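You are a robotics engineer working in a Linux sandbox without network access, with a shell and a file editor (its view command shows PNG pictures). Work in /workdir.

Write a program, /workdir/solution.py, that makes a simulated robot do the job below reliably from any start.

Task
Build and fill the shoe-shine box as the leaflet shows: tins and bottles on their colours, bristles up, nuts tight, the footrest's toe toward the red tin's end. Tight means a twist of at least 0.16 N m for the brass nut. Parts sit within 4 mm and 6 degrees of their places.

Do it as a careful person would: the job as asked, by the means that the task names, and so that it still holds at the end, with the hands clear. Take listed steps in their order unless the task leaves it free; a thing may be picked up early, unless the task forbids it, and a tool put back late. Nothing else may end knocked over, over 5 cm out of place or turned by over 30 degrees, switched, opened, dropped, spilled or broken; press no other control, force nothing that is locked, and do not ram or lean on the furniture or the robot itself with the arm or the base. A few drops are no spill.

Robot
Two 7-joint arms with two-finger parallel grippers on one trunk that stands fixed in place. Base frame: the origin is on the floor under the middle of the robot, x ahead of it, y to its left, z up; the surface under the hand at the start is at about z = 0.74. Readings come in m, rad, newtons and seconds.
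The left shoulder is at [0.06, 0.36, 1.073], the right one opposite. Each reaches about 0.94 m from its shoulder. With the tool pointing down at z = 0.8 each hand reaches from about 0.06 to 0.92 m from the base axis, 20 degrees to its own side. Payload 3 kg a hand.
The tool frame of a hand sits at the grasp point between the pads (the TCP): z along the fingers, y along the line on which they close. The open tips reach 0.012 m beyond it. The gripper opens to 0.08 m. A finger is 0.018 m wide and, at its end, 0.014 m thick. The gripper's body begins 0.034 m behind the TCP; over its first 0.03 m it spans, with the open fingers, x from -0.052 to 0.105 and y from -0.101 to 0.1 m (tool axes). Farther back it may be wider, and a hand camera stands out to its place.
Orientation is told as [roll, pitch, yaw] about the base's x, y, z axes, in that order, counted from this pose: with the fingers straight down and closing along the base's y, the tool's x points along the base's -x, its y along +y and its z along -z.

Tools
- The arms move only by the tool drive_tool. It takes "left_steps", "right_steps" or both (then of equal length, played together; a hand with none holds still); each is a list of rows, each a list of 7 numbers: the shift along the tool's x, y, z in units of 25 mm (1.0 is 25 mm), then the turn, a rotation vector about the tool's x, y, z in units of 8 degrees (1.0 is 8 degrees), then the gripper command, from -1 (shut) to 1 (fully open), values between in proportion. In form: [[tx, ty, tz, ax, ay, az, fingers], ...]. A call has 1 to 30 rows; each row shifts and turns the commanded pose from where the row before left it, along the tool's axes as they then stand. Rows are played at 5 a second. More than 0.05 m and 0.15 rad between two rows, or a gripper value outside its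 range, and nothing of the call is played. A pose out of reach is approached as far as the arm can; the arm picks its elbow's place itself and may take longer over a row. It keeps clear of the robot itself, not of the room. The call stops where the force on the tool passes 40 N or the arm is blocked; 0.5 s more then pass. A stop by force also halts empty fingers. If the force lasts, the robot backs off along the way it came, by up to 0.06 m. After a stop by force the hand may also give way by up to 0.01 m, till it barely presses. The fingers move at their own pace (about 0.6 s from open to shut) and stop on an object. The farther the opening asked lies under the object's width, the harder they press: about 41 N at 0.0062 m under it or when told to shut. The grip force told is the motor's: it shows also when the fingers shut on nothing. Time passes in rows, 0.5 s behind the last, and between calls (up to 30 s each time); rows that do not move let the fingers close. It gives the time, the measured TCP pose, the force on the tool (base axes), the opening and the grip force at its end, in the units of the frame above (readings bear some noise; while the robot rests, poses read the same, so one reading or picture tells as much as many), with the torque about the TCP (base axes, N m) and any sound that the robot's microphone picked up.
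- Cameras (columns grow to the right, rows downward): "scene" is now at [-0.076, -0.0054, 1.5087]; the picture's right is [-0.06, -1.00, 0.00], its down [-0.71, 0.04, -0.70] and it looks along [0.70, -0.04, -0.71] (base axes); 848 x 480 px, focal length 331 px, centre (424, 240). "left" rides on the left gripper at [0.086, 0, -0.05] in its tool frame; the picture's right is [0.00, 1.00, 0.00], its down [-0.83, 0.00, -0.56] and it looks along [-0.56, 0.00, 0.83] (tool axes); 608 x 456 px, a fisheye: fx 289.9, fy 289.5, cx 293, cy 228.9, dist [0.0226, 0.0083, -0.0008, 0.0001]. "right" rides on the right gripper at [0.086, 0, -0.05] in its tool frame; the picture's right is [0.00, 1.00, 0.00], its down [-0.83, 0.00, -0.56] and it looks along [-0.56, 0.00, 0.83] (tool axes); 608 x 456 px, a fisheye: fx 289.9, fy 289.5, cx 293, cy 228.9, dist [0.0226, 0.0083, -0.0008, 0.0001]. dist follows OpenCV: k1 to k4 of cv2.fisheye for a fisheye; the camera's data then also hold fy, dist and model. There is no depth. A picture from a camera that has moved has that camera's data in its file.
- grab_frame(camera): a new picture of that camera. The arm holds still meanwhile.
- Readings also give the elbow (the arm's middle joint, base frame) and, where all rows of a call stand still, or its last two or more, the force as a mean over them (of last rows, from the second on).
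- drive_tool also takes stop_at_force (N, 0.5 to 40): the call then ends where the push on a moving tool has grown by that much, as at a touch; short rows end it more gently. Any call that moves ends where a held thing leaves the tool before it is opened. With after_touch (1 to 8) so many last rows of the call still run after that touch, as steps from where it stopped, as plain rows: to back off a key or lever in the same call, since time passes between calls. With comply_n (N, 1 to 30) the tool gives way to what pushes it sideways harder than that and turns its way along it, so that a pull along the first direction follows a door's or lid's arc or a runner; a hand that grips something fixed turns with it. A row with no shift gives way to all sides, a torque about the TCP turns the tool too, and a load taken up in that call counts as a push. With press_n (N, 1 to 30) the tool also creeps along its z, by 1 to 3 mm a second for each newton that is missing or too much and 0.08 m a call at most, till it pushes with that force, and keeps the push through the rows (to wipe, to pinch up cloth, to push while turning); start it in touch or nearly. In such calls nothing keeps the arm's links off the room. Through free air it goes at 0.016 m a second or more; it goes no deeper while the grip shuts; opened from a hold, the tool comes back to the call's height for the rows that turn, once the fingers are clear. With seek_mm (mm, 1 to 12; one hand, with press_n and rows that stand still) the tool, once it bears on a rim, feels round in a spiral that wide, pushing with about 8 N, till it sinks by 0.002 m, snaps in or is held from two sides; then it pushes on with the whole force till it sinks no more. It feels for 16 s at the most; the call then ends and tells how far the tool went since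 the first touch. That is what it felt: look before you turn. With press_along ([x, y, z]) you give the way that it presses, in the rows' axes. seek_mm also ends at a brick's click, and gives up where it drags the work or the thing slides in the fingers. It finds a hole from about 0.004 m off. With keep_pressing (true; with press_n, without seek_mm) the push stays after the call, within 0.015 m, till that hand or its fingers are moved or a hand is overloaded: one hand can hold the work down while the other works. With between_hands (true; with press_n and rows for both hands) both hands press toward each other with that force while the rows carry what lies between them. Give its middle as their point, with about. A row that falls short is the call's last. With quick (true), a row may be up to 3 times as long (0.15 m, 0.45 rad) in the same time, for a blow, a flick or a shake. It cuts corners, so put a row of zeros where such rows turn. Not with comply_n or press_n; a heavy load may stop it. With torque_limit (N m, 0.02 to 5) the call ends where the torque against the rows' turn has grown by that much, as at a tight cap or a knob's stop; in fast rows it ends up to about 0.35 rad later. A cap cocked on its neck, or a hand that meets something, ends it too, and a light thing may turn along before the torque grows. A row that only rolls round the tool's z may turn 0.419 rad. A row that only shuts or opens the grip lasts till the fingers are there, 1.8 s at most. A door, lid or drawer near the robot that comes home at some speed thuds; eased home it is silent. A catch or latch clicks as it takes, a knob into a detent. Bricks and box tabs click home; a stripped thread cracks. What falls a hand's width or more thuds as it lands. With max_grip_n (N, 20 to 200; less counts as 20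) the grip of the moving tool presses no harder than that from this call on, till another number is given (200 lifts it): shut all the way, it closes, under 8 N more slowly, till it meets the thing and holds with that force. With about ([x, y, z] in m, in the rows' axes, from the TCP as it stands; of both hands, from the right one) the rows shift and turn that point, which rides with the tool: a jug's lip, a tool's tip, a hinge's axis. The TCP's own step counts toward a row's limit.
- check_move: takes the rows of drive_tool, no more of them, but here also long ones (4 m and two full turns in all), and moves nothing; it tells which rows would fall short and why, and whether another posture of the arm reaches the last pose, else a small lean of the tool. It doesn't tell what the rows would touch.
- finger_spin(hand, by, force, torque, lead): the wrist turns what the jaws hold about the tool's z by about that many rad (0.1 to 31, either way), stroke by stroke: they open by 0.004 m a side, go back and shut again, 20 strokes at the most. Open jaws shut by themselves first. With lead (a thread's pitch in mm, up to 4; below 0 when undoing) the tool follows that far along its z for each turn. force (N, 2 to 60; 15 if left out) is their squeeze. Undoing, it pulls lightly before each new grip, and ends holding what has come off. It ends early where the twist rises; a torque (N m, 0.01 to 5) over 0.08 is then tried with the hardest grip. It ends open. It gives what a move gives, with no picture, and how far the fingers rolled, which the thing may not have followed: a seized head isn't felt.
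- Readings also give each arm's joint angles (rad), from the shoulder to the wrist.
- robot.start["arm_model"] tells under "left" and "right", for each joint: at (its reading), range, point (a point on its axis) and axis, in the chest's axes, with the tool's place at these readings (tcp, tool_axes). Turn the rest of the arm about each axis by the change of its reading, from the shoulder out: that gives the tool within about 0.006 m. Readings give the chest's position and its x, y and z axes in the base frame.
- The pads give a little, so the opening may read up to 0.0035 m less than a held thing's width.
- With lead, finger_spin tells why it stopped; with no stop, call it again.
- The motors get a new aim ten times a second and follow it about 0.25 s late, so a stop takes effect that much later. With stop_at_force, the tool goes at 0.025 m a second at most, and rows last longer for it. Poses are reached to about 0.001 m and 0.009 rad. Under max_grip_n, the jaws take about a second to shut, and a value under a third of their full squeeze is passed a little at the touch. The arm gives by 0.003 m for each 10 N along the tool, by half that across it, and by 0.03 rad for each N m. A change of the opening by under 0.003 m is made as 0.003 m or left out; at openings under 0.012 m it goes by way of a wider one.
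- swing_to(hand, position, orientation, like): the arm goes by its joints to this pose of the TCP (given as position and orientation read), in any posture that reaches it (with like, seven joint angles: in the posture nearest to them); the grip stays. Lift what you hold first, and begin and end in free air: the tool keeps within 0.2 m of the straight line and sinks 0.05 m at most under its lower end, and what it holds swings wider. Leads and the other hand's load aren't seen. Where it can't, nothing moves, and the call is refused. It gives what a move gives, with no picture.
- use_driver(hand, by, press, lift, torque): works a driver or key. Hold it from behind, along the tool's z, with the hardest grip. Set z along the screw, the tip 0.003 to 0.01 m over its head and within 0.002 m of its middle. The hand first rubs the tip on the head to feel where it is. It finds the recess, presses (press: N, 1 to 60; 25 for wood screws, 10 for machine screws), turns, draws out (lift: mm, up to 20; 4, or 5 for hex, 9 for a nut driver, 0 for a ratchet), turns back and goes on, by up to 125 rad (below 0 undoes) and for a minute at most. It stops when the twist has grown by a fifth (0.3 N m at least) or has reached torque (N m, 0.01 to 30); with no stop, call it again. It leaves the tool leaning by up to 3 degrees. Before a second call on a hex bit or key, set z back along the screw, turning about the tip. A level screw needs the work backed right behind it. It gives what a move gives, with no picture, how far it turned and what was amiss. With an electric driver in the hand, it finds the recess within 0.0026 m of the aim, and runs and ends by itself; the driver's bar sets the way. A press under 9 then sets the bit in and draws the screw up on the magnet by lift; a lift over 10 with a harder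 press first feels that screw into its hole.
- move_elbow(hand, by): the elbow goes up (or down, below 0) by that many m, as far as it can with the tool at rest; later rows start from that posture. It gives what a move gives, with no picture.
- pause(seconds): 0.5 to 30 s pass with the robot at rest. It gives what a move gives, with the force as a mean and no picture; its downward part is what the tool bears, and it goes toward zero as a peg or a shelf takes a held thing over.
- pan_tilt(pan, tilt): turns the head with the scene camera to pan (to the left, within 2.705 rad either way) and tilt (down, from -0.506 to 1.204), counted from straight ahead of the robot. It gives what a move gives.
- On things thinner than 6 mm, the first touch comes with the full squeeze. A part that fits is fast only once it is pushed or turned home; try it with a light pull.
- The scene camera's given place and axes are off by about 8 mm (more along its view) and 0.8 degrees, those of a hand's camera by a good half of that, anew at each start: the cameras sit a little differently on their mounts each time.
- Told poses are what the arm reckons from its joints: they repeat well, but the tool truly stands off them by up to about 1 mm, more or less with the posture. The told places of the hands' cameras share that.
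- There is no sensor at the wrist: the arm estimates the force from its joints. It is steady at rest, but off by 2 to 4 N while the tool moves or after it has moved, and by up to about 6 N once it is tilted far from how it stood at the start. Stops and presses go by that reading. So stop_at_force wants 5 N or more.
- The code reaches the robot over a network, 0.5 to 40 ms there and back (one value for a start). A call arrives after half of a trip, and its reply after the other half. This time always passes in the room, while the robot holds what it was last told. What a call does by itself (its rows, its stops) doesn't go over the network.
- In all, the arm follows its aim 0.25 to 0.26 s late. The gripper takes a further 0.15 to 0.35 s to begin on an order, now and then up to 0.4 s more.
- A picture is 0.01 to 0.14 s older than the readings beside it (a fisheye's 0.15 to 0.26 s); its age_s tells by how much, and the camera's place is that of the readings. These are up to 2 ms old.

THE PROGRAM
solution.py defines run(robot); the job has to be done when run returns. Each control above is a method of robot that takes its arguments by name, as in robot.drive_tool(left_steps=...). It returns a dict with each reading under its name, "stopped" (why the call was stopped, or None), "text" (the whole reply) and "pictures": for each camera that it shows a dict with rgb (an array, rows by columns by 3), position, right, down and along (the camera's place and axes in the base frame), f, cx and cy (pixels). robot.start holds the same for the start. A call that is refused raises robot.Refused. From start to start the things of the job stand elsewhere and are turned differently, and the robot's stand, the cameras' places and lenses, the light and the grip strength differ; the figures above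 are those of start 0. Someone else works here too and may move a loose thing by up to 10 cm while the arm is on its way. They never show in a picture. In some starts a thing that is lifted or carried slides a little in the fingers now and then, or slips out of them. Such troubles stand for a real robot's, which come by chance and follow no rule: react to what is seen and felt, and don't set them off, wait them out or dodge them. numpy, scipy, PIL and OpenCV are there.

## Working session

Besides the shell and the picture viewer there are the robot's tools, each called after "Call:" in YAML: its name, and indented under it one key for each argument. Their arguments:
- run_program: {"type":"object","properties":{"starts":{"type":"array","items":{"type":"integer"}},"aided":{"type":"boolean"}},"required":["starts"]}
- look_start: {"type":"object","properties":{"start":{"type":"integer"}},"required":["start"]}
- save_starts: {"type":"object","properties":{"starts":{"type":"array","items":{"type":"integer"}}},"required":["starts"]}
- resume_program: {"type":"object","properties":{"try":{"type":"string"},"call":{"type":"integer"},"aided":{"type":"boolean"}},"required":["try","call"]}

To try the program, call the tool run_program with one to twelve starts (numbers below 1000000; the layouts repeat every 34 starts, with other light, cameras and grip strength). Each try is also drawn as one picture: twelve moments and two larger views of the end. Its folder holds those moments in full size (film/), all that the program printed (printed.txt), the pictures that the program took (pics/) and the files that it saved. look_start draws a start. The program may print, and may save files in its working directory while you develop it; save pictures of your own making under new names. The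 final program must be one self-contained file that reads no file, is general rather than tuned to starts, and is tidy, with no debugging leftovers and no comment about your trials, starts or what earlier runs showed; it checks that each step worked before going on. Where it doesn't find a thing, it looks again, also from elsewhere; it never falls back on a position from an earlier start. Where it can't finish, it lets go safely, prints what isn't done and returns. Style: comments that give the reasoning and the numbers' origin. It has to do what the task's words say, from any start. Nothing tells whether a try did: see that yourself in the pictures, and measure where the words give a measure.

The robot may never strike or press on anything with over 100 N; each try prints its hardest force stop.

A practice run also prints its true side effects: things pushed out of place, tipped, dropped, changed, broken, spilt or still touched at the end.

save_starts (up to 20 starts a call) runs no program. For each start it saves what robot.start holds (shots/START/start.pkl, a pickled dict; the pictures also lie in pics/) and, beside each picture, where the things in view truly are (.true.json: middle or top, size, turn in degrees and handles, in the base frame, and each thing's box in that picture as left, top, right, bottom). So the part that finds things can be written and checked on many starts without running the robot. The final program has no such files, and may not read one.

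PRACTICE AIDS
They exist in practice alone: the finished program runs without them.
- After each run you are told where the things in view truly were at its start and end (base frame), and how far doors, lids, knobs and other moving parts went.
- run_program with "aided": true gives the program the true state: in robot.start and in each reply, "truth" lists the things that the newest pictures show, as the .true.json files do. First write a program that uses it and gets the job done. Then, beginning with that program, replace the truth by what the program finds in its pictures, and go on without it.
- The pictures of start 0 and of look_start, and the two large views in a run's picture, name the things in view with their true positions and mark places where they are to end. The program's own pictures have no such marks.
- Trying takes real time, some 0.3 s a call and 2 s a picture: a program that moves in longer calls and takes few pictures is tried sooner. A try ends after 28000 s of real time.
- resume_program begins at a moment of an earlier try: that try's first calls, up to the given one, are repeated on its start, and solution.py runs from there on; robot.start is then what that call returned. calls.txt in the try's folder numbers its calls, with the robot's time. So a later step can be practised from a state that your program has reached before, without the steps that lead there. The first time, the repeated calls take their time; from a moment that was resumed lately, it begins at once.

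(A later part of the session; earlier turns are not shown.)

```bash
cd /workdir/dev; cat src/47_scene* src/50_arm*
```

```text
# ---------------------------------------------------------------------------
# The scene: what the pictures have shown of every part
# ---------------------------------------------------------------------------

FOUND, DOUBTFUL = 0.36, 0.2   # likeness from which a part counts as found, and under which as gone

# How a part may lie about, as turns about its x axis in degrees: upright, over the work board's
# edge or against the leaflet, on its side, upside down. The footrest tips over its row of pegs.
# The rarer a stance is, the more it has to beat the others by in likeness.
LEANS = {'tin': {0: 0, 24: 0.06, 90: 0.2, 180: 0.28}, 'nut': {0: 0, 24: 0.08, 90: 0.1, 180: 0.1},
         'bottle': {0: 0, 32: 0.05, 55: 0.05, 90: 0}, 'dauber': {0: 0, 40: 0.05, 70: 0.05, 94: 0},
         'brush': {0: 0, 22: 0.06, 90: 0.08, 180: 0.1}, 'footrest': {0: 0, 52: 0, -52: 0, 180: 0.08},
         'bridge': {0: 0, 90: 0.05, 180: 0}, 'divider': {0: 0, 45: 0.05, 90: 0}, 'board': {0: 0, 45: 0.05, 90: 0}}


def is_round(kind):
    return kind.split()[-1] in ('tin', 'bottle', 'dauber', 'nut')


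def around(point, reach):
    return point[0] - reach, point[0] + reach, point[1] - reach, point[1] + reach


def within(point, region):
    return region[0] < point[0] < region[1] and region[2] < point[1] < region[3]


def is_level(pose):
    return tilt(pose) < 2 * DEG


class Scene:
    def __init__(self):
        self.base = Thing('base', np.eye(4), BASE)
        self.leaflet = Thing('leaflet', None, LEAFLET)
        self.fixtures = [self.base, self.leaflet, Thing('fittings', np.eye(4), FITTINGS), Thing('bin', np.eye(4), BIN)]
        self.things = [Thing(kind) for kind in (*SEATS, 'nut', 'nut', 'footrest')] + [Thing(*rack) for rack in RACKS]
        self.steps = leaflet_steps()
        self.places = [place for step in self.steps for place in step]

    def obstacles(self, *without):
        return Obstacles([t for t in self.fixtures + self.things if t not in without])

    def others(self, *without):
        """What may hide a part."""
        return [(t.shape, t.pose) for t in [self.base, *self.things] if t.pose is not None and t not in without]

    @property
    def lost(self):
        return [t for t in self.things if t.pose is None]

    def find_leaflet(self, views):
        """The leaflet stands behind the box, facing the robot. Returns whether it was found."""

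        def best(poses):
            return max([fitted(views, LEAFLET, pose, (3, 6, 1, 0.1, 0.1, 1), self.others()) for pose in poses],
                       key=lambda found: found[1], default=(None, 0))

        stances = stances_of(LEAFLET, np.eye(4), np.arange(-14, 15) * DEG)
        pose, support = best(sweep(views, LEAFLET, stances, (0.21, 0.33, -0.09, 0.09), lambda points: [TABLE_Z], 8))
        if pose is not None:
            # Its long foot fixes all but the place along that line, which only its two sides show.
            pose, support = best([pose @ shift(y=y) for y in np.arange(-0.24, 0.24, 10 * MM)])
        self.leaflet.pose = pose
        return support > 0.4

    def track_base(self, views):
        """The base is loose and slides under a few newtons, with all that is in it."""
        old = self.base.pose
        level = frame(old[:3, 3] * (1, 1, 0), (0, 0, heading(old[:, 0])))
        fits = [fitted(views, BASE, level, spreads, self.others(self.base), wide)
                for spreads, wide in (((1, 1, 0.7, 0.12, 0.12, 0.2), False), ((4, 4, 0.7, 0.12, 0.12, 1), True))]
        pose, support = fits[int(fits[1][1] > fits[0][1] + 0.02)]
        if support > 0.2:
            self.base.pose = pose
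            for thing in self.things:
                if thing.place:
                    thing.pose = pose @ inverse(old) @ thing.pose
        return support

    def refit(self, thing, views, wide=False):
        """Corrects a part's pose by the views. Returns its likeness, or None if they show too little of it."""
        others = self.others(thing)
        if thing.place:
            spreads = (1.2, 1.2, 1, 0.7, 0.7, 0.7)
        else:
            spreads = (3, 3, 0.7, 0.3, 0.3, 2) if is_level(thing.pose) else (3, 3, 2, 4, 4, 4)
        pose, _ = fitted(views, thing.shape, thing.pose, spreads, others, wide)
        score, shown = likeness(views, thing.shape, pose, others)
        if shown < 0.4:
            return None
        if is_round(thing.kind):
            # No picture tells a round part's roll, so it keeps the one that its grasp was planned for.
            pose = pose @ turn(z=-heading((inverse(thing.pose) @ pose)[:2, 0]))
        if score > DOUBTFUL:
            thing.pose = rested(thing.shape, pose)
        return score

    def misfit(self, shape, pose, without):
        """How far (m) a pose sinks into something, or floats above everything."""
        points = carry(pose, shape.points)
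        depth = (ground(points) - points[:, 2]).max()
        touch = depth
        for other in self.fixtures + self.things:
            if other.pose is not None and other is not without:
                if np.linalg.norm(other.centre - carry(pose, shape.centre)) < shape.radius + other.shape.radius:
                    into = other.shape.depth(carry(inverse(other.pose), points)).max()
                    # Pins, sockets and racks reach into the parts that they hold.
                    depth, touch = max(depth, into * (other.kind != 'fittings')), max(touch, into)
        return max(depth, -touch)

    def sightings(self, thing, views, region):
        """Poses in a region that look like this part, each with the rarity of its stance."""
        shape, others = thing.shape, self.others(thing)
        # What falls into the filled box comes to lie on the parts there.
        heaps = [0.012, 0.024, 0.036, 0.048] if any(t.place for t in self.things) else []
        heaps += [t.pose[2, 3] + BRIDGE_HEIGHT * MM for t in self.things if t.place and t.kind == 'bridge']
        # Holders keep a part at heights that the sweep does not try.
        held = [pose for kind, pose in RACKS if kind == thing.kind] + [
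            shift(z=share * place.mouth) @ place.goal(self) for place in self.places for share in (0, 0.5) if place.kind == thing.kind]

        def levels(points):
            heights = np.unique(ground(points))
            return [*heights, *heaps] if heights.max() == 0 else heights

        for lean, rarity in LEANS[thing.kind.split()[-1]].items():
            # The far end of a part moves by 7 mm from one stance to the next.
            radius = shape.radius * (abs(np.sin(lean * DEG)) if is_round(thing.kind) else 1)
            yaws = np.linspace(0, 2 * np.pi, max(1, int(2 * np.pi * radius / (7 * MM))), endpoint=False)
            poses = sweep(views, shape, stances_of(shape, turn(x=lean * DEG), yaws), region, levels, 4)
            for pose in poses + held * (lean == 0):
                spreads = (3, 3, 3, 7, 7, 4) if lean else (3, 3, 1.2, 0.3, 0.3, 4)
                yield fitted(views, shape, pose, spreads, others)[0], rarity

    def search(self, things, views, region):
        """Gives lost parts the poses that explain the views best, the clearest first."""

        def merit(thing, pose, rarity):
            score, shown = likeness(views, thing.shape, pose, self.others(thing))
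            # Up to 3 mm of misfit are within the errors. One view alone does not tell a part's height.
            return score - rarity - 0.04 * max(self.misfit(thing.shape, pose, thing) / MM - 3, 0) - 0.3 * max(1.5 - shown, 0)

        poses = {}
        for thing in things:
            if thing.kind not in poses:
                poses[thing.kind] = list(self.sightings(thing, views, region))
        queue = [[merit(thing, *found), thing, *found] for thing in things for found in poses[thing.kind]]
        while queue := sorted((entry for entry in queue if entry[1].pose is None and entry[0] > FOUND), key=lambda entry: -entry[0]):
            score, thing, pose, rarity = queue[0]
            # Parts found meanwhile may have taken its room.
            queue[0][0] = merit(thing, pose, rarity)
            if queue[0][0] > score - 0.01:
                thing.pose = rested(thing.shape, pose)

    def update(self, views, region):
        """Checks what is known of a region against the views, and searches it for what is missing."""
        self.track_base(views)
        unclear = []
        for thing in self.things:
            if thing.pose is not None and within(thing.centre, region):
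                score = self.refit(thing, views, wide=not thing.place)
                if score is not None and score < (DOUBTFUL if thing.place else 0.5):
                    unclear += [(thing, thing.pose)] * bool(score > DOUBTFUL)
                    thing.lose()
        self.search(self.lost, views, region)
        for thing, pose in unclear:
            if thing.pose is None and self.misfit(thing.shape, pose, thing) < 5 * MM:
                thing.pose = pose
        self.take_stock()

    def take_stock(self):
        """Notes which parts sit in their places."""
        for place in self.places:
            sitting = [t for t in self.things if t.kind == place.kind and t.pose is not None and place.holds(self, t)]
            for thing in self.things:
                if thing.place is place or thing in sitting[:1]:
                    thing.place = place if thing in sitting[:1] else None
# ---------------------------------------------------------------------------
# The arms. Outside this class every pose is in the box's axes. Each arm has
# its own pose of the box, which takes up that arm's errors of about 1 mm.
# ---------------------------------------------------------------------------

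DOWN = np.diag([-1.0, 1.0, -1.0, 1.0])   # the tool at orientation [0, 0, 0]
FULL_OPENING = 80 * MM
STRETCH = 0.713      # shoulder to wrist; the straight arm has 0.719 m
TWIST = 156 * DEG    # the last joint goes 164 degrees either way from its middle


class Trouble(Exception):
    """A step did not go as planned. The job looks again and tries anew."""


class Arm:
    def __init__(self, robot, side):
        self.robot, self.side, self.sign = robot, side, 1 if side == 'left' else -1
        self.reading = robot.start
        self.box = np.eye(4)
        self.mount, self.gain = np.eye(4), 1.0
        self.told_aim = self.told
        self.opening = FULL_OPENING
        self.load = self.hold = None   # the thing in the fingers, and its pose in the tool's axes

    def read(self, name):
        return self.reading[f'{self.side}_{name}']

    @property
    def told(self):
        return frame(self.read('position'), Rotation.from_euler('xyz', self.read('orientation')).as_rotvec()) @ DOWN

    @property
    def pose(self):
        return inverse(self.box) @ self.told

    @property
    def aim(self):
        return inverse(self.box) @ self.told_aim

    @property
    def gap(self):
        return self.read('finger_gap')

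    @property
    def shoulder(self):
        return carry(inverse(self.box), (0.06, 0.36 * self.sign, 1.073))

    @property
    def park(self):
        """High on the arm's own side, out of the other arm's way and of the head camera's view."""
        return inverse(self.box) @ shift(0.42, 0.42 * self.sign, 1.08) @ DOWN

    @property
    def is_parked(self):
        return apart(self.pose, self.park)[0] < 20 * MM

    def posture(self, poses):
        """For tool poses: the distance from shoulder to wrist, and the turn of the last joint.

        By the arm's model the wrist lies 0.207 m behind the TCP and 0.088 m beside the tool's axis,
        on the shoulder's side. The turn is 0 with the camera toward the shoulder; the joint's range
        has its middle at 45 degrees toward the other arm.
        """
        x, z = poses[..., :3, 0], poses[..., :3, 2]
        out = poses[..., :3, 3] - 0.207 * z - self.shoulder
        along = np.sum(out * z, -1)
        side = out - along[..., None] * z
        twist = np.arctan2(np.sum(np.cross(side, x) * z, -1), -np.sum(side * x, -1))
        middle = -45 * DEG * self.sign
        return np.hypot(along, np.linalg.norm(side, axis=-1) - 0.088), middle + wrapped(twist - middle)

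    def effort(self, poses):
        """How awkward tool poses are for this arm; infinite where it cannot take them."""
        stretch, twist = self.posture(poses)
        off_middle = abs(twist + 45 * DEG * self.sign)
        lean = np.arccos(np.clip(-poses[..., 2, 2], -1, 1))
        effort = (np.maximum(stretch - 0.67, 0) / 0.03) ** 2 + (off_middle / (150 * DEG)) ** 4 + (lean / (50 * DEG)) ** 2
        return np.where((stretch < STRETCH) & (off_middle < TWIST) & (lean < 62 * DEG), effort, np.inf)

    def within_reach(self, pose):
        """The pose, drawn toward the shoulder as far as needed."""
        for _ in range(4):
            excess = self.posture(pose)[0] - STRETCH
            if excess > 0:
                pose = frame(unit((self.shoulder - pose[:3, 3]) * (1, 1, 0)) * (excess + 0.2 * MM)) @ pose
        return pose

    def row(self, a, b):
        step = inverse(a) @ b
        fingers = np.clip(2 * self.opening / FULL_OPENING - 1, -1, 1)
        return [float(v) for v in (*step[:3, 3] / (25 * MM), *rotation_vector(step) / (8 * DEG), fingers)]

    def call(self, tool, **arguments):
        try:
            self.reading = getattr(self.robot, tool)(**arguments)
        except self.robot.Refused as refusal:
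            raise Trouble(f'{tool} was refused: {refusal}') from refusal
        return self.reading

    def drive(self, poses, step=35 * MM, swing=7.5 * DEG, **options):
        """Goes through the poses in rows no longer than step and swing. Returns why it stopped, or None."""
        path = [self.told_aim]
        for goal in poses:
            goal = self.box @ goal
            distance, angle = apart(path[-1], goal)
            count = max(1, int(np.ceil(max(distance / step, angle / swing) - 1e-6)))
            path += [between(path[-1], goal, (k + 1) / count) for k in range(count)]
        rows = [self.row(a, b) for a, b in zip(path, path[1:])]
        for part in np.array_split(np.arange(len(rows)), int(np.ceil(len(rows) / 30))):
            stopped = self.call('drive_tool', **{f'{self.side}_steps': [rows[k] for k in part]}, **options)['stopped']
            # The robot counts rows on from its own aim, not from where the tool stands. That aim is
            # the path's end as long as the arm followed; otherwise the tool's place is the best guess.
            self.told_aim = path[part[-1] + 1]
            distance, angle = apart(self.told, self.told_aim)
            if stopped or distance > 5 * MM or angle > 2 * DEG:
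                self.told_aim = self.told
            if stopped:
                return stopped
        return None

    def move(self, poses, **options):
        """A move through free air, which has to arrive."""
        stopped = self.drive(poses, **options)
        if stopped:
            raise Trouble(f'the {self.side} arm was stopped: {stopped}')

    def settle(self, goal, within=0.35 * MM):
        """Brings the tool to a pose more exactly than a plain move does.

        The arm leaves out changes under about 1 mm or half a degree, so it is led off by 3 mm and
        1.5 degrees and comes back in one row, until it lands well.
        """
        for attempt in range(7):
            self.told_aim = between(self.told_aim, self.told, 1 / (1 + attempt) if attempt < 2 else 0.35)
            self.move([nudged(goal, [3 * MM] * 3, [1.5 * DEG] * 3)] * 3 + [goal])
            miss = self.pose @ inverse(goal)
            if (np.linalg.norm(self.pose[:2, 3] - goal[:2, 3]) < within
                    and np.linalg.norm(rotation_vector(miss)) < within / 0.1):
                break

    def grip(self, opening):
        self.opening = float(np.clip(opening, 0, FULL_OPENING))
        self.drive([self.aim] * 2)

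    def back_off(self):
        """Draws the open fingers off a thing, slowly as long as they are beside it."""
        self.move([self.aim @ shift(z=-25 * MM)], step=8 * MM)
        self.move([self.aim @ shift(z=-35 * MM)])

    def look(self):
        # The picture is up to 0.26 s older than the readings, so the arm has to have stood for that long.
        self.call('pause', seconds=0.5)
        picture = self.robot.grab_frame(camera=self.side)['pictures'][self.side]
        view = View(picture, self.mount, [(hand_shape(self.gap), self.told)], self.gain)
        view.rebase(self.box)
        if self.load:
            self.load.pose = self.pose @ self.hold
        return view
```

```bash
cd /workdir/dev; cat src/60_plan* src/65_places*
```

```text
# ---------------------------------------------------------------------------
# Planning: which hand takes a thing, how, and by which way
# ---------------------------------------------------------------------------

SPARE = 5 * MM        # room on either side of a thing between the open fingers
RELEASE = 3 * MM      # the same when letting go, where the thing lies between them for sure
HOVER = 12 * MM       # a held thing waits this far above its holder while the camera checks both
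RACK_MOUTH = 16 * MM  # the depth of the racks' slots
LEAST_ROOM = 0.4 * MM  # between the padded hand and anything else
STAND_OFF = 55 * MM   # from this far back the hand's camera has the thing in the middle of its picture


class Grasp:
    """The tool's pose in a thing's axes. The fingers close along closing, and come along approach turned by lean about it."""

    def __init__(self, point, closing, approach, lean, width, cost):
        y = np.array(closing, float)
        z = carry(frame(turn=y * lean * DEG), approach)
        self.pose = frame(np.array(point) * MM)
        self.pose[:3, :3] = np.stack([np.cross(y, z), y, z], 1)
        self.width, self.cost = width * MM, cost


def grasps_of(kind):
    """All the ways to hold a part. The cost prefers a square hold near its middle."""
    across, inward = (0, 1, 0), (0, 0, -1)
    slight, any_lean = range(-40, 41, 10), range(-150, 151, 5)

    def aside(lean, by):
        # A hand that comes from the side stays short of the axis, so that its tips clear the ground under a lying part.
        return by * np.sign(lean) * (abs(lean) > 30)

    if 'tin' in kind:
        ways = [((0, 0, z), lean, 51.5, (z - 19) / 6 + (lean / 25) ** 2) for z in (19, 21, 23) for lean in slight]
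    elif 'bottle' in kind:
        ways = [((aside(lean, 4), 0, z), lean, width, cost + min((lean / 45) ** 2, 1.5)) for lean in any_lean
                for z, width, cost in ((69, 21.6, 0.2), (47, 27.6, 0), (33, 27.6, 0), (14, 27.6, 0.5))]
    elif kind == 'dauber':
        ways = [((aside(lean, by), 0, z), lean, width, cost + min((lean / 45) ** 2, 1.5)) for lean in any_lean
                for z, by, width, cost in ((56, 8.5, 15.3, 0.5), (50, 8.5, 15.3, 0.2), (42, 8.5, 15.3, 0),
                                           (34, 8.5, 15.3, 0.1), (7, 7, 22, 0.8))]
    elif kind == 'brush':
        ways = [((x, 0, z), lean, 27.5, (x / 25) ** 2 + (z - 15) / 4 + (lean / 25) ** 2)
                for x in (-32, -16, 0, 16, 32) for z in (15, 17, 19, 21) for lean in slight]
    elif kind == 'nut':
        ways = [((0, 0, z), lean, 26, (z - 15) / 4 + (lean / 20) ** 2) for z in (15, 17) for lean in slight]
    elif kind == 'bridge':
        ways = [((x, 0, z), lean, 36, (x / 40) ** 2 + (lean / 25) ** 2 + (z - 13) / 8)
                for x in (-40, -20, 0, 20, 40) for z in (13, 17.5, 20) for lean in slight]
    elif kind == 'footrest':
        ways = [((x, 0, 21), lean, 49 + 0.15 * x, (x / 20) ** 2 + (lean / 25) ** 2) for x in (-15, 0, 10) for lean in slight]
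    else:
        length, thickness, height = 2 * SHAPES[kind].solids[0].corners.max(0) / MM * (1, 1, 0.5)
        ways = [((x, 0, height - depth), lean, thickness, (x / 70) ** 2 + (lean / 25) ** 2 + (4 - depth) / 10)
                for x in np.arange(-105, 106, 15) if abs(x) < length / 2 - 9 for depth in (-2, 4) for lean in slight]
    grasps = [Grasp(point, across, inward, lean, width, cost) for point, lean, width, cost in ways]
    if kind == 'footrest':
        # It has no symmetry that would turn the hand round. Tipped over, only its heel bar can be had.
        grasps += [Grasp(point, (0, -1, 0), inward, lean, width, cost) for point, lean, width, cost in ways]
        grasps += [Grasp((-33, y, z), (side, 0, 0), inward, lean, 4.5, 3 + (lean / 40) ** 2 + (z - 38) / 2 + abs(y) / 20)
                   for side in (-1, 1) for lean in slight for y in (-10, 0, 10) for z in (38.5, 40, 41.5)]
    points = SHAPES[kind].points
    return [g for g in grasps if block_distance(carry(inverse(g.pose), points), padded_hand(g.width + 2 * SPARE)) > 0]


def symmetries_of(kind):
    """The turns about its own z that leave a part as it is."""
    step = 360 if kind == 'footrest' else 15 if is_round(kind) else 180
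    return np.array([turn(z=angle * DEG) for angle in range(0, 360, step)])


GRASPS = {kind: grasps_of(kind) for kind in SHAPES}
SYMMETRIES = {kind: symmetries_of(kind) for kind in SHAPES}


class Station:
    """A pose at which a thing is taken or set down, and what each grasp of each arm costs there.

    The thing comes down from rise above it. square allows only grasps along the thing's own axis.
    rocking lets the hand come 7 degrees askew, which reaches 25 mm farther; a light, loose thing
    rocks into line as the fingers shut.
    """

    def __init__(self, arms, obstacles, kind, pose, rise=RACK_MOUTH + HOVER, spare=SPARE, square=False, rocking=False):
        self.arms, self.obstacles, self.grasps, self.spare = arms, obstacles, GRASPS[kind], spare
        if is_round(kind):
            # Start from the roll at which the fingers close level.
            pose = pose @ turn(z=heading(pose[2, :2]))
        rocks = np.array([0, -7, 7] if rocking else [0]) * DEG
        self.poses = np.concatenate([pose @ nudged(np.eye(4), spin=(rock, 0, 0), about=(0, 0, 7 * MM)) @ SYMMETRIES[kind] for rock in rocks])
        holds = np.array([grasp.pose for grasp in self.grasps])
        tools = self.poses @ holds[:, None]
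        self.efforts = np.array([np.maximum(arm.effort(tools), arm.effort(shift(z=rise) @ tools)) for arm in arms])
        self.efforts += 2 * np.repeat(rocks != 0, len(SYMMETRIES[kind]))
        self.efforts[:, square & (holds[:, 2, 2] > -0.999)] = np.inf
        self.costs = self.efforts.min(-1)   # at the least, as long as the room for the hand is not checked
        self.checked = {}

    def check(self, way):
        """Finds the one of the thing's like poses at which this (arm, grasp) has it easiest."""
        grasp, efforts = self.grasps[way[1]], self.efforts[way]
        hand = padded_hand(grasp.width + 2 * self.spare)
        self.costs[way], self.checked[way] = np.inf, None
        for k in np.argsort(efforts):
            if efforts[k] >= self.costs[way]:
                break
            room = np.inf
            # The empty hand comes and goes along its fingers, the loaded one straight up and down.
            for back, up in ((0, 0), (12 * MM, 0), (30 * MM, 0), (STAND_OFF, 0), (0, 20 * MM)):
                tool = shift(z=up) @ self.poses[k] @ grasp.pose @ shift(z=-back)
                room = min(room, self.obstacles.clearance(tool, hand, 6 * MM))
                if room < LEAST_ROOM:
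                    break
            cost = efforts[k] + (1 - room / (6 * MM)) ** 2
            if room >= LEAST_ROOM and cost < self.costs[way]:
                self.costs[way], self.checked[way] = cost, self.poses[k]


class Leg:
    """One carry: an arm takes a thing with a grasp and sets it down at a goal.

    start and goal are the thing's poses, each turned by the symmetry that suits the arm. place is
    the place in the box that the goal stands for, or None if the thing is only set down for a new grip.
    """

    def __init__(self, cost, arm, grasp, start, goal):
        self.cost, self.arm, self.grasp, self.start, self.goal = cost, arm, grasp, start, goal
        self.place = None


def plan_leg(start, goal, limit=np.inf):
    """The cheapest carry under limit from one station to another, or None."""
    while True:
        costs = start.costs + goal.costs + [grasp.cost for grasp in start.grasps]
        way = np.unravel_index(costs.argmin(), costs.shape)
        if not costs[way] < limit:
            return None
        unchecked = [station for station in (start, goal) if way not in station.checked]
        if not unchecked:
            return Leg(costs[way], start.arms[way[0]], start.grasps[way[1]], start.checked[way], goal.checked[way])
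        unchecked[0].check(way)


def resting_poses(obstacles, thing, goal, lying):
    """Free places where a thing can wait for a new grip: upright, or lying with its top toward the robot or a side."""
    if thing.kind == 'footrest':
        poses = [SOCKETS, SOCKETS @ turn(z=np.pi)]
    else:
        poses = [pose for kind, pose in RACKS if kind == thing.kind]
    if poses:
        above_holder = bounding_block(thing.shape) + [0, 0, 0, 0, 20 * MM, 0]
        return [pose for pose in poses if not lying and obstacles.clearance(pose, above_holder, standing=True) > 2 * MM]
    lean = turn(y=-(94 if thing.kind == 'dauber' else 90) * DEG * lying)
    yaws = (0, 40, -40, 80, -80) if lying else [0] if is_round(thing.kind) else (0, 45, 90, 135)
    stances = stances_of(thing.shape, lean, np.multiply(yaws, DEG))
    cells = level_grid(shift(z=BOARD_Z), (-0.175, 0.11), (-0.4, 0.41), 15 * MM).reshape(-1, 3)
    cells = cells[ground(cells) == BOARD_Z]
    # Best are places on the way, near the robot and far from other things: there the hands have the most choice.
    room = cKDTree(obstacles.points[obstacles.points[:, 2] > BOARD_Z + 13 * MM, :2]).query(cells[:, :2])[0]
    cost = np.linalg.norm(cells - thing.centre, axis=1) + np.linalg.norm(cells - goal[:3, 3], axis=1)
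    chosen = []
    for cell in cells[np.argsort(cost + 2 * cells[:, 0] - (2 + 5 * lying) * np.minimum(room, 0.1))]:
        if len(poses) < 10 + 15 * lying and all(np.linalg.norm(cell - other) > 45 * MM for other in chosen):
            free = [frame(cell) @ stance for stance in stances
                    if obstacles.clearance(frame(cell) @ stance, bounding_block(thing.shape), 16 * MM, standing=True) > 15 * MM]
            poses, chosen = poses + free, chosen + [cell] * bool(free)
    return poses


def plan_carry(arms, obstacles, thing, place, goal):
    """The first leg of the cheapest way to bring a thing to its place, or None.

    If no one grasp suits both ends, the thing is stood up on the way, and a lying one that is hard
    to reach is first laid nearer. Each further leg counts as much as a quite awkward grasp.
    """
    kind, extra = thing.kind, 4
    start = Station(arms, obstacles, kind, thing.pose, rocking=kind == 'brush')
    # Stations from which the place can be reached, each with the cost of the legs that follow.
    onward = [(0, Station(arms, obstacles, kind, goal, place.mouth + HOVER, RELEASE, square=kind == 'nut'))]
    best, total = plan_leg(start, onward[0][1]), np.inf
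    if best:
        best.place, total = place, best.cost
    stations = functools.cache(lambda lying: [Station(arms, obstacles, kind, pose)
                                              for pose in resting_poses(obstacles, thing, goal, lying)])
    for lying in (False, True, True) if kind == 'dauber' or 'bottle' in kind else (False,):
        if total < extra + 3 or (lying and best):
            break
        reached = []
        for station in stations(lying):
            rest = total - extra
            for cost, target in sorted(onward, key=lambda way: way[0])[:5]:
                leg = plan_leg(station, target, rest - cost)
                rest = cost + leg.cost if leg else rest
            if rest < total - extra:
                reached.append((rest + extra, station))
                if leg := plan_leg(start, station, total - extra - rest):
                    best, total = leg, leg.cost + extra + rest
        onward = reached if lying else onward + reached
    return best


def viewpoint(arms, scene, target, distance, taken):
    """An arm and a tool pose for looking at a point, from another side than the views already taken."""
    # The fingers fill the lower part of the picture, so the point is put 14 degrees above its middle.
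    camera, gaze = np.array([86, 0, -50]) * MM, unit(np.array([-0.35, 0, 0.94]))
    poses = np.array([turn(z=side * DEG) @ turn(y=lean * DEG) @ turn(z=yaw * DEG) @ DOWN for lean in (0, 15, 30, 45)
                      for side in range(0, 360 if lean else 1, 45) for yaw in range(0, 360, 30)])
    poses[:, :3, 3] = target - poses[:, :3, :3] @ (camera + distance * gaze)
    eyes = target - distance * poses[:, :3, :3] @ gaze
    costs = 4 * (1 - (eyes[:, 2] - target[2]) / distance) + sum(
        4 * np.exp(-np.sum((eyes - view.pose[:3, 3]) ** 2, 1) / (0.5 * distance) ** 2) for view in taken)
    options = [(cost, arm, k) for rank, arm in enumerate(arms) for k, cost in enumerate(costs + arm.effort(poses) + rank)]
    obstacles, hand = scene.obstacles(), padded_hand(FULL_OPENING)
    for cost, arm, k in sorted(options, key=lambda option: option[0]):
        if np.isfinite(cost) and obstacles.clearance(poses[k], hand, 20 * MM) >= 20 * MM:
            return arm, poses[k]
    return None, None


def lean_and_yaw(arm, pose):
    """A tool pose as a lean from straight down (rotation vector) after a yaw, counted the way the wrist gets there."""
    axis = np.cross(-UP, pose[:3, 2])
    lean = unit(axis) * np.arctan2(np.linalg.norm(axis), -pose[2, 2])
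    yaw = heading((frame(turn=-lean) @ pose @ DOWN)[:2, 0])
    expected = arm.posture(pose)[1] + heading(pose[:3, 3] - arm.shoulder)
    return lean, expected + wrapped(yaw - expected)


def route(arm, obstacles, goal):
    """Poses that lead the tool up, across at the lowest height that keeps clear of everything, and down to goal."""
    start = arm.aim
    (lean_a, yaw_a), (lean_b, yaw_b) = lean_and_yaw(arm, start), lean_and_yaw(arm, goal)
    count = int(max(np.linalg.norm(goal[:2, 3] - start[:2, 3]) / (20 * MM),
                    (abs(yaw_b - yaw_a) + np.linalg.norm(lean_b - lean_a)) / (7 * DEG))) + 2
    level = [frame(start[:3, 3] + share * (goal[:3, 3] - start[:3, 3]), lean_a + share * (lean_b - lean_a))
             @ turn(z=yaw_a + share * (yaw_b - yaw_a)) @ DOWN for share in np.linspace(0, 1, count)]
    hand = padded_hand(max(arm.opening, arm.gap))

    def free(pose):
        return obstacles.clearance(pose, hand) >= 8 * MM and (
            not arm.load or obstacles.clearance(pose @ arm.hold, bounding_block(arm.load.shape)) >= 11 * MM)

    # The empty hand keeps over the height of a bottle, in case one has been moved into its way.
    for height in np.arange(max(min(start[2, 3], goal[2, 3]), 0 if arm.load else 0.09), 0.42, 15 * MM):
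        across = [arm.within_reach(shift(z=max(0, height - pose[2, 3])) @ pose) for pose in level]
        if all(free(pose) for pose in across):
            # The arm follows a quarter of a second late; a row at rest keeps it from cutting a corner.
            return [across[0]] + across + [across[-1], goal]
    raise Trouble('no free way for the hand')
# ---------------------------------------------------------------------------
# The leaflet's steps
# ---------------------------------------------------------------------------


class Place:
    """Where a part belongs. mouth is the height over its seat at which the part first meets its holder."""

    def __init__(self, kind, x, y, z, yaw, mouth):
        self.kind, self.mouth = kind, mouth * MM
        self.seat = shift(x * MM, y * MM, z * MM) @ turn(z=yaw * DEG)
        self.tries = 0
        self.tight = False

    def filler(self, scene):
        return next((thing for thing in scene.things if thing.place is self), None)

    def is_done(self, scene):
        return self.filler(scene) is not None and (self.tight or self.kind != 'nut')

    def goal(self, scene):
        """The part's pose there. Boards have about 1 mm of play, so what goes on them follows them as they stand."""
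        nominal = scene.base.pose @ self.seat
        placed = [t for t in scene.things if t.place]
        studs = [carry(t.pose, (0, 0, STUD_TOP * MM)) for t in placed if t.kind == 'end board']
        bridges = [t.pose for t in placed if t.kind == 'bridge']
        if self.kind == 'bridge' and len(studs) == 2:
            middle, along = np.mean(studs, 0), studs[0] - studs[1]
        elif self.kind == 'nut' and len(studs) == 2:
            middle, along = min(studs, key=lambda stud: np.linalg.norm(stud - nominal[:3, 3])), nominal[:3, 0]
        elif self.kind == 'footrest' and bridges:
            middle, along = bridges[0][:3, 3], bridges[0][:3, 0]
        else:
            return nominal
        return frame((*middle[:2], nominal[2, 3]), (0, 0, heading(along * np.sign(along @ nominal[:3, 0]))))

    def holds(self, scene, thing):
        """Whether a part sits here. The holders keep a seated part within 3 mm; the job allows 4 mm and 6 degrees."""
        off = inverse(self.goal(scene)) @ thing.pose
        if self.kind == 'nut' and not self.tight:
            # A nut is in place as soon as it is on its stud, however far up.
            off[2, 3] -= np.clip(off[2, 3], 0, self.mouth - 4 * MM)
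        skew = tilt(off) if is_round(self.kind) else min(apart(off @ like, np.eye(4))[1] for like in SYMMETRIES[self.kind])
        return np.linalg.norm(off[:3, 3]) < 3.8 * MM and skew < 5 * DEG


def leaflet_steps():
    """The places, step by step. Within a step the order is free; the far side comes first, while it is easy to reach."""

    def seats(*kinds):
        return [Place(kind, *SEATS[kind], 0, 90, FRAME_HEIGHT) for kind in kinds]

    deck = END_HEIGHT + BRIDGE_HEIGHT
    return [seats('red tin', 'brown tin', 'black tin'),
            seats('brush', 'dauber', 'blue bottle', 'white bottle'),
            [Place('divider', 0, 0, 0, 90, FORK_HEIGHT)],
            [Place('side board', x, 0, 0, 90, POST_HEIGHT) for x in (76, -76)],
            [Place('end board', 0, y, 0, 0, POST_HEIGHT) for y in (-STUD_Y, STUD_Y)],
            [Place('bridge', 0, 0, END_HEIGHT, 90, STUD_TOP - END_HEIGHT)],
            [Place('nut', 0, y, deck, 0, STUD_TOP - deck) for y in (-STUD_Y, STUD_Y)],
            # The toe points to the red tin's end.
            [Place('footrest', 0, 0, deck, 90 * np.sign(SEATS['red tin'][1]), PEG_LENGTH)]]


def choose_leg(arms, scene, places):
    """The next carry toward filling one of these places: (place, thing, leg)."""
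    for place in places:
        goal = place.goal(scene)
        parts = [t for t in scene.things if t.kind == place.kind and not t.place and t.pose is not None]
        plans = [(t, plan_carry(arms, scene.obstacles(t), t, place, goal)) for t in parts]
        plans = [(t, leg) for t, leg in plans if leg]
        if plans:
            return place, *min(plans, key=lambda plan: plan[1].cost + 4 * (plan[1].place is None))
    # Hemmed in or in the way: a loose neighbour that bars the hand is put aside first.
    loose = [t for t in scene.things if not t.place and t.pose is not None]
    for place, thing, other in itertools.product(places, loose, loose):
        goal = place.goal(scene)
        near = min(np.linalg.norm(other.centre - point) for point in (thing.centre, goal[:3, 3])) < other.shape.radius + 0.13
        if thing.kind == place.kind and other is not thing and near and plan_carry(
                arms, scene.obstacles(thing, other), thing, place, goal):
            obstacles = scene.obstacles(other)
            start = Station(arms, obstacles, other.kind, other.pose)
            for pose in resting_poses(obstacles, other, other.pose, False)[::-1]:
                if apart(pose, other.pose)[0] > 30 * MM and (leg := plan_leg(start, Station(arms, obstacles, other.kind, pose))):
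                    return place, other, leg
    return places[0], None, None
```

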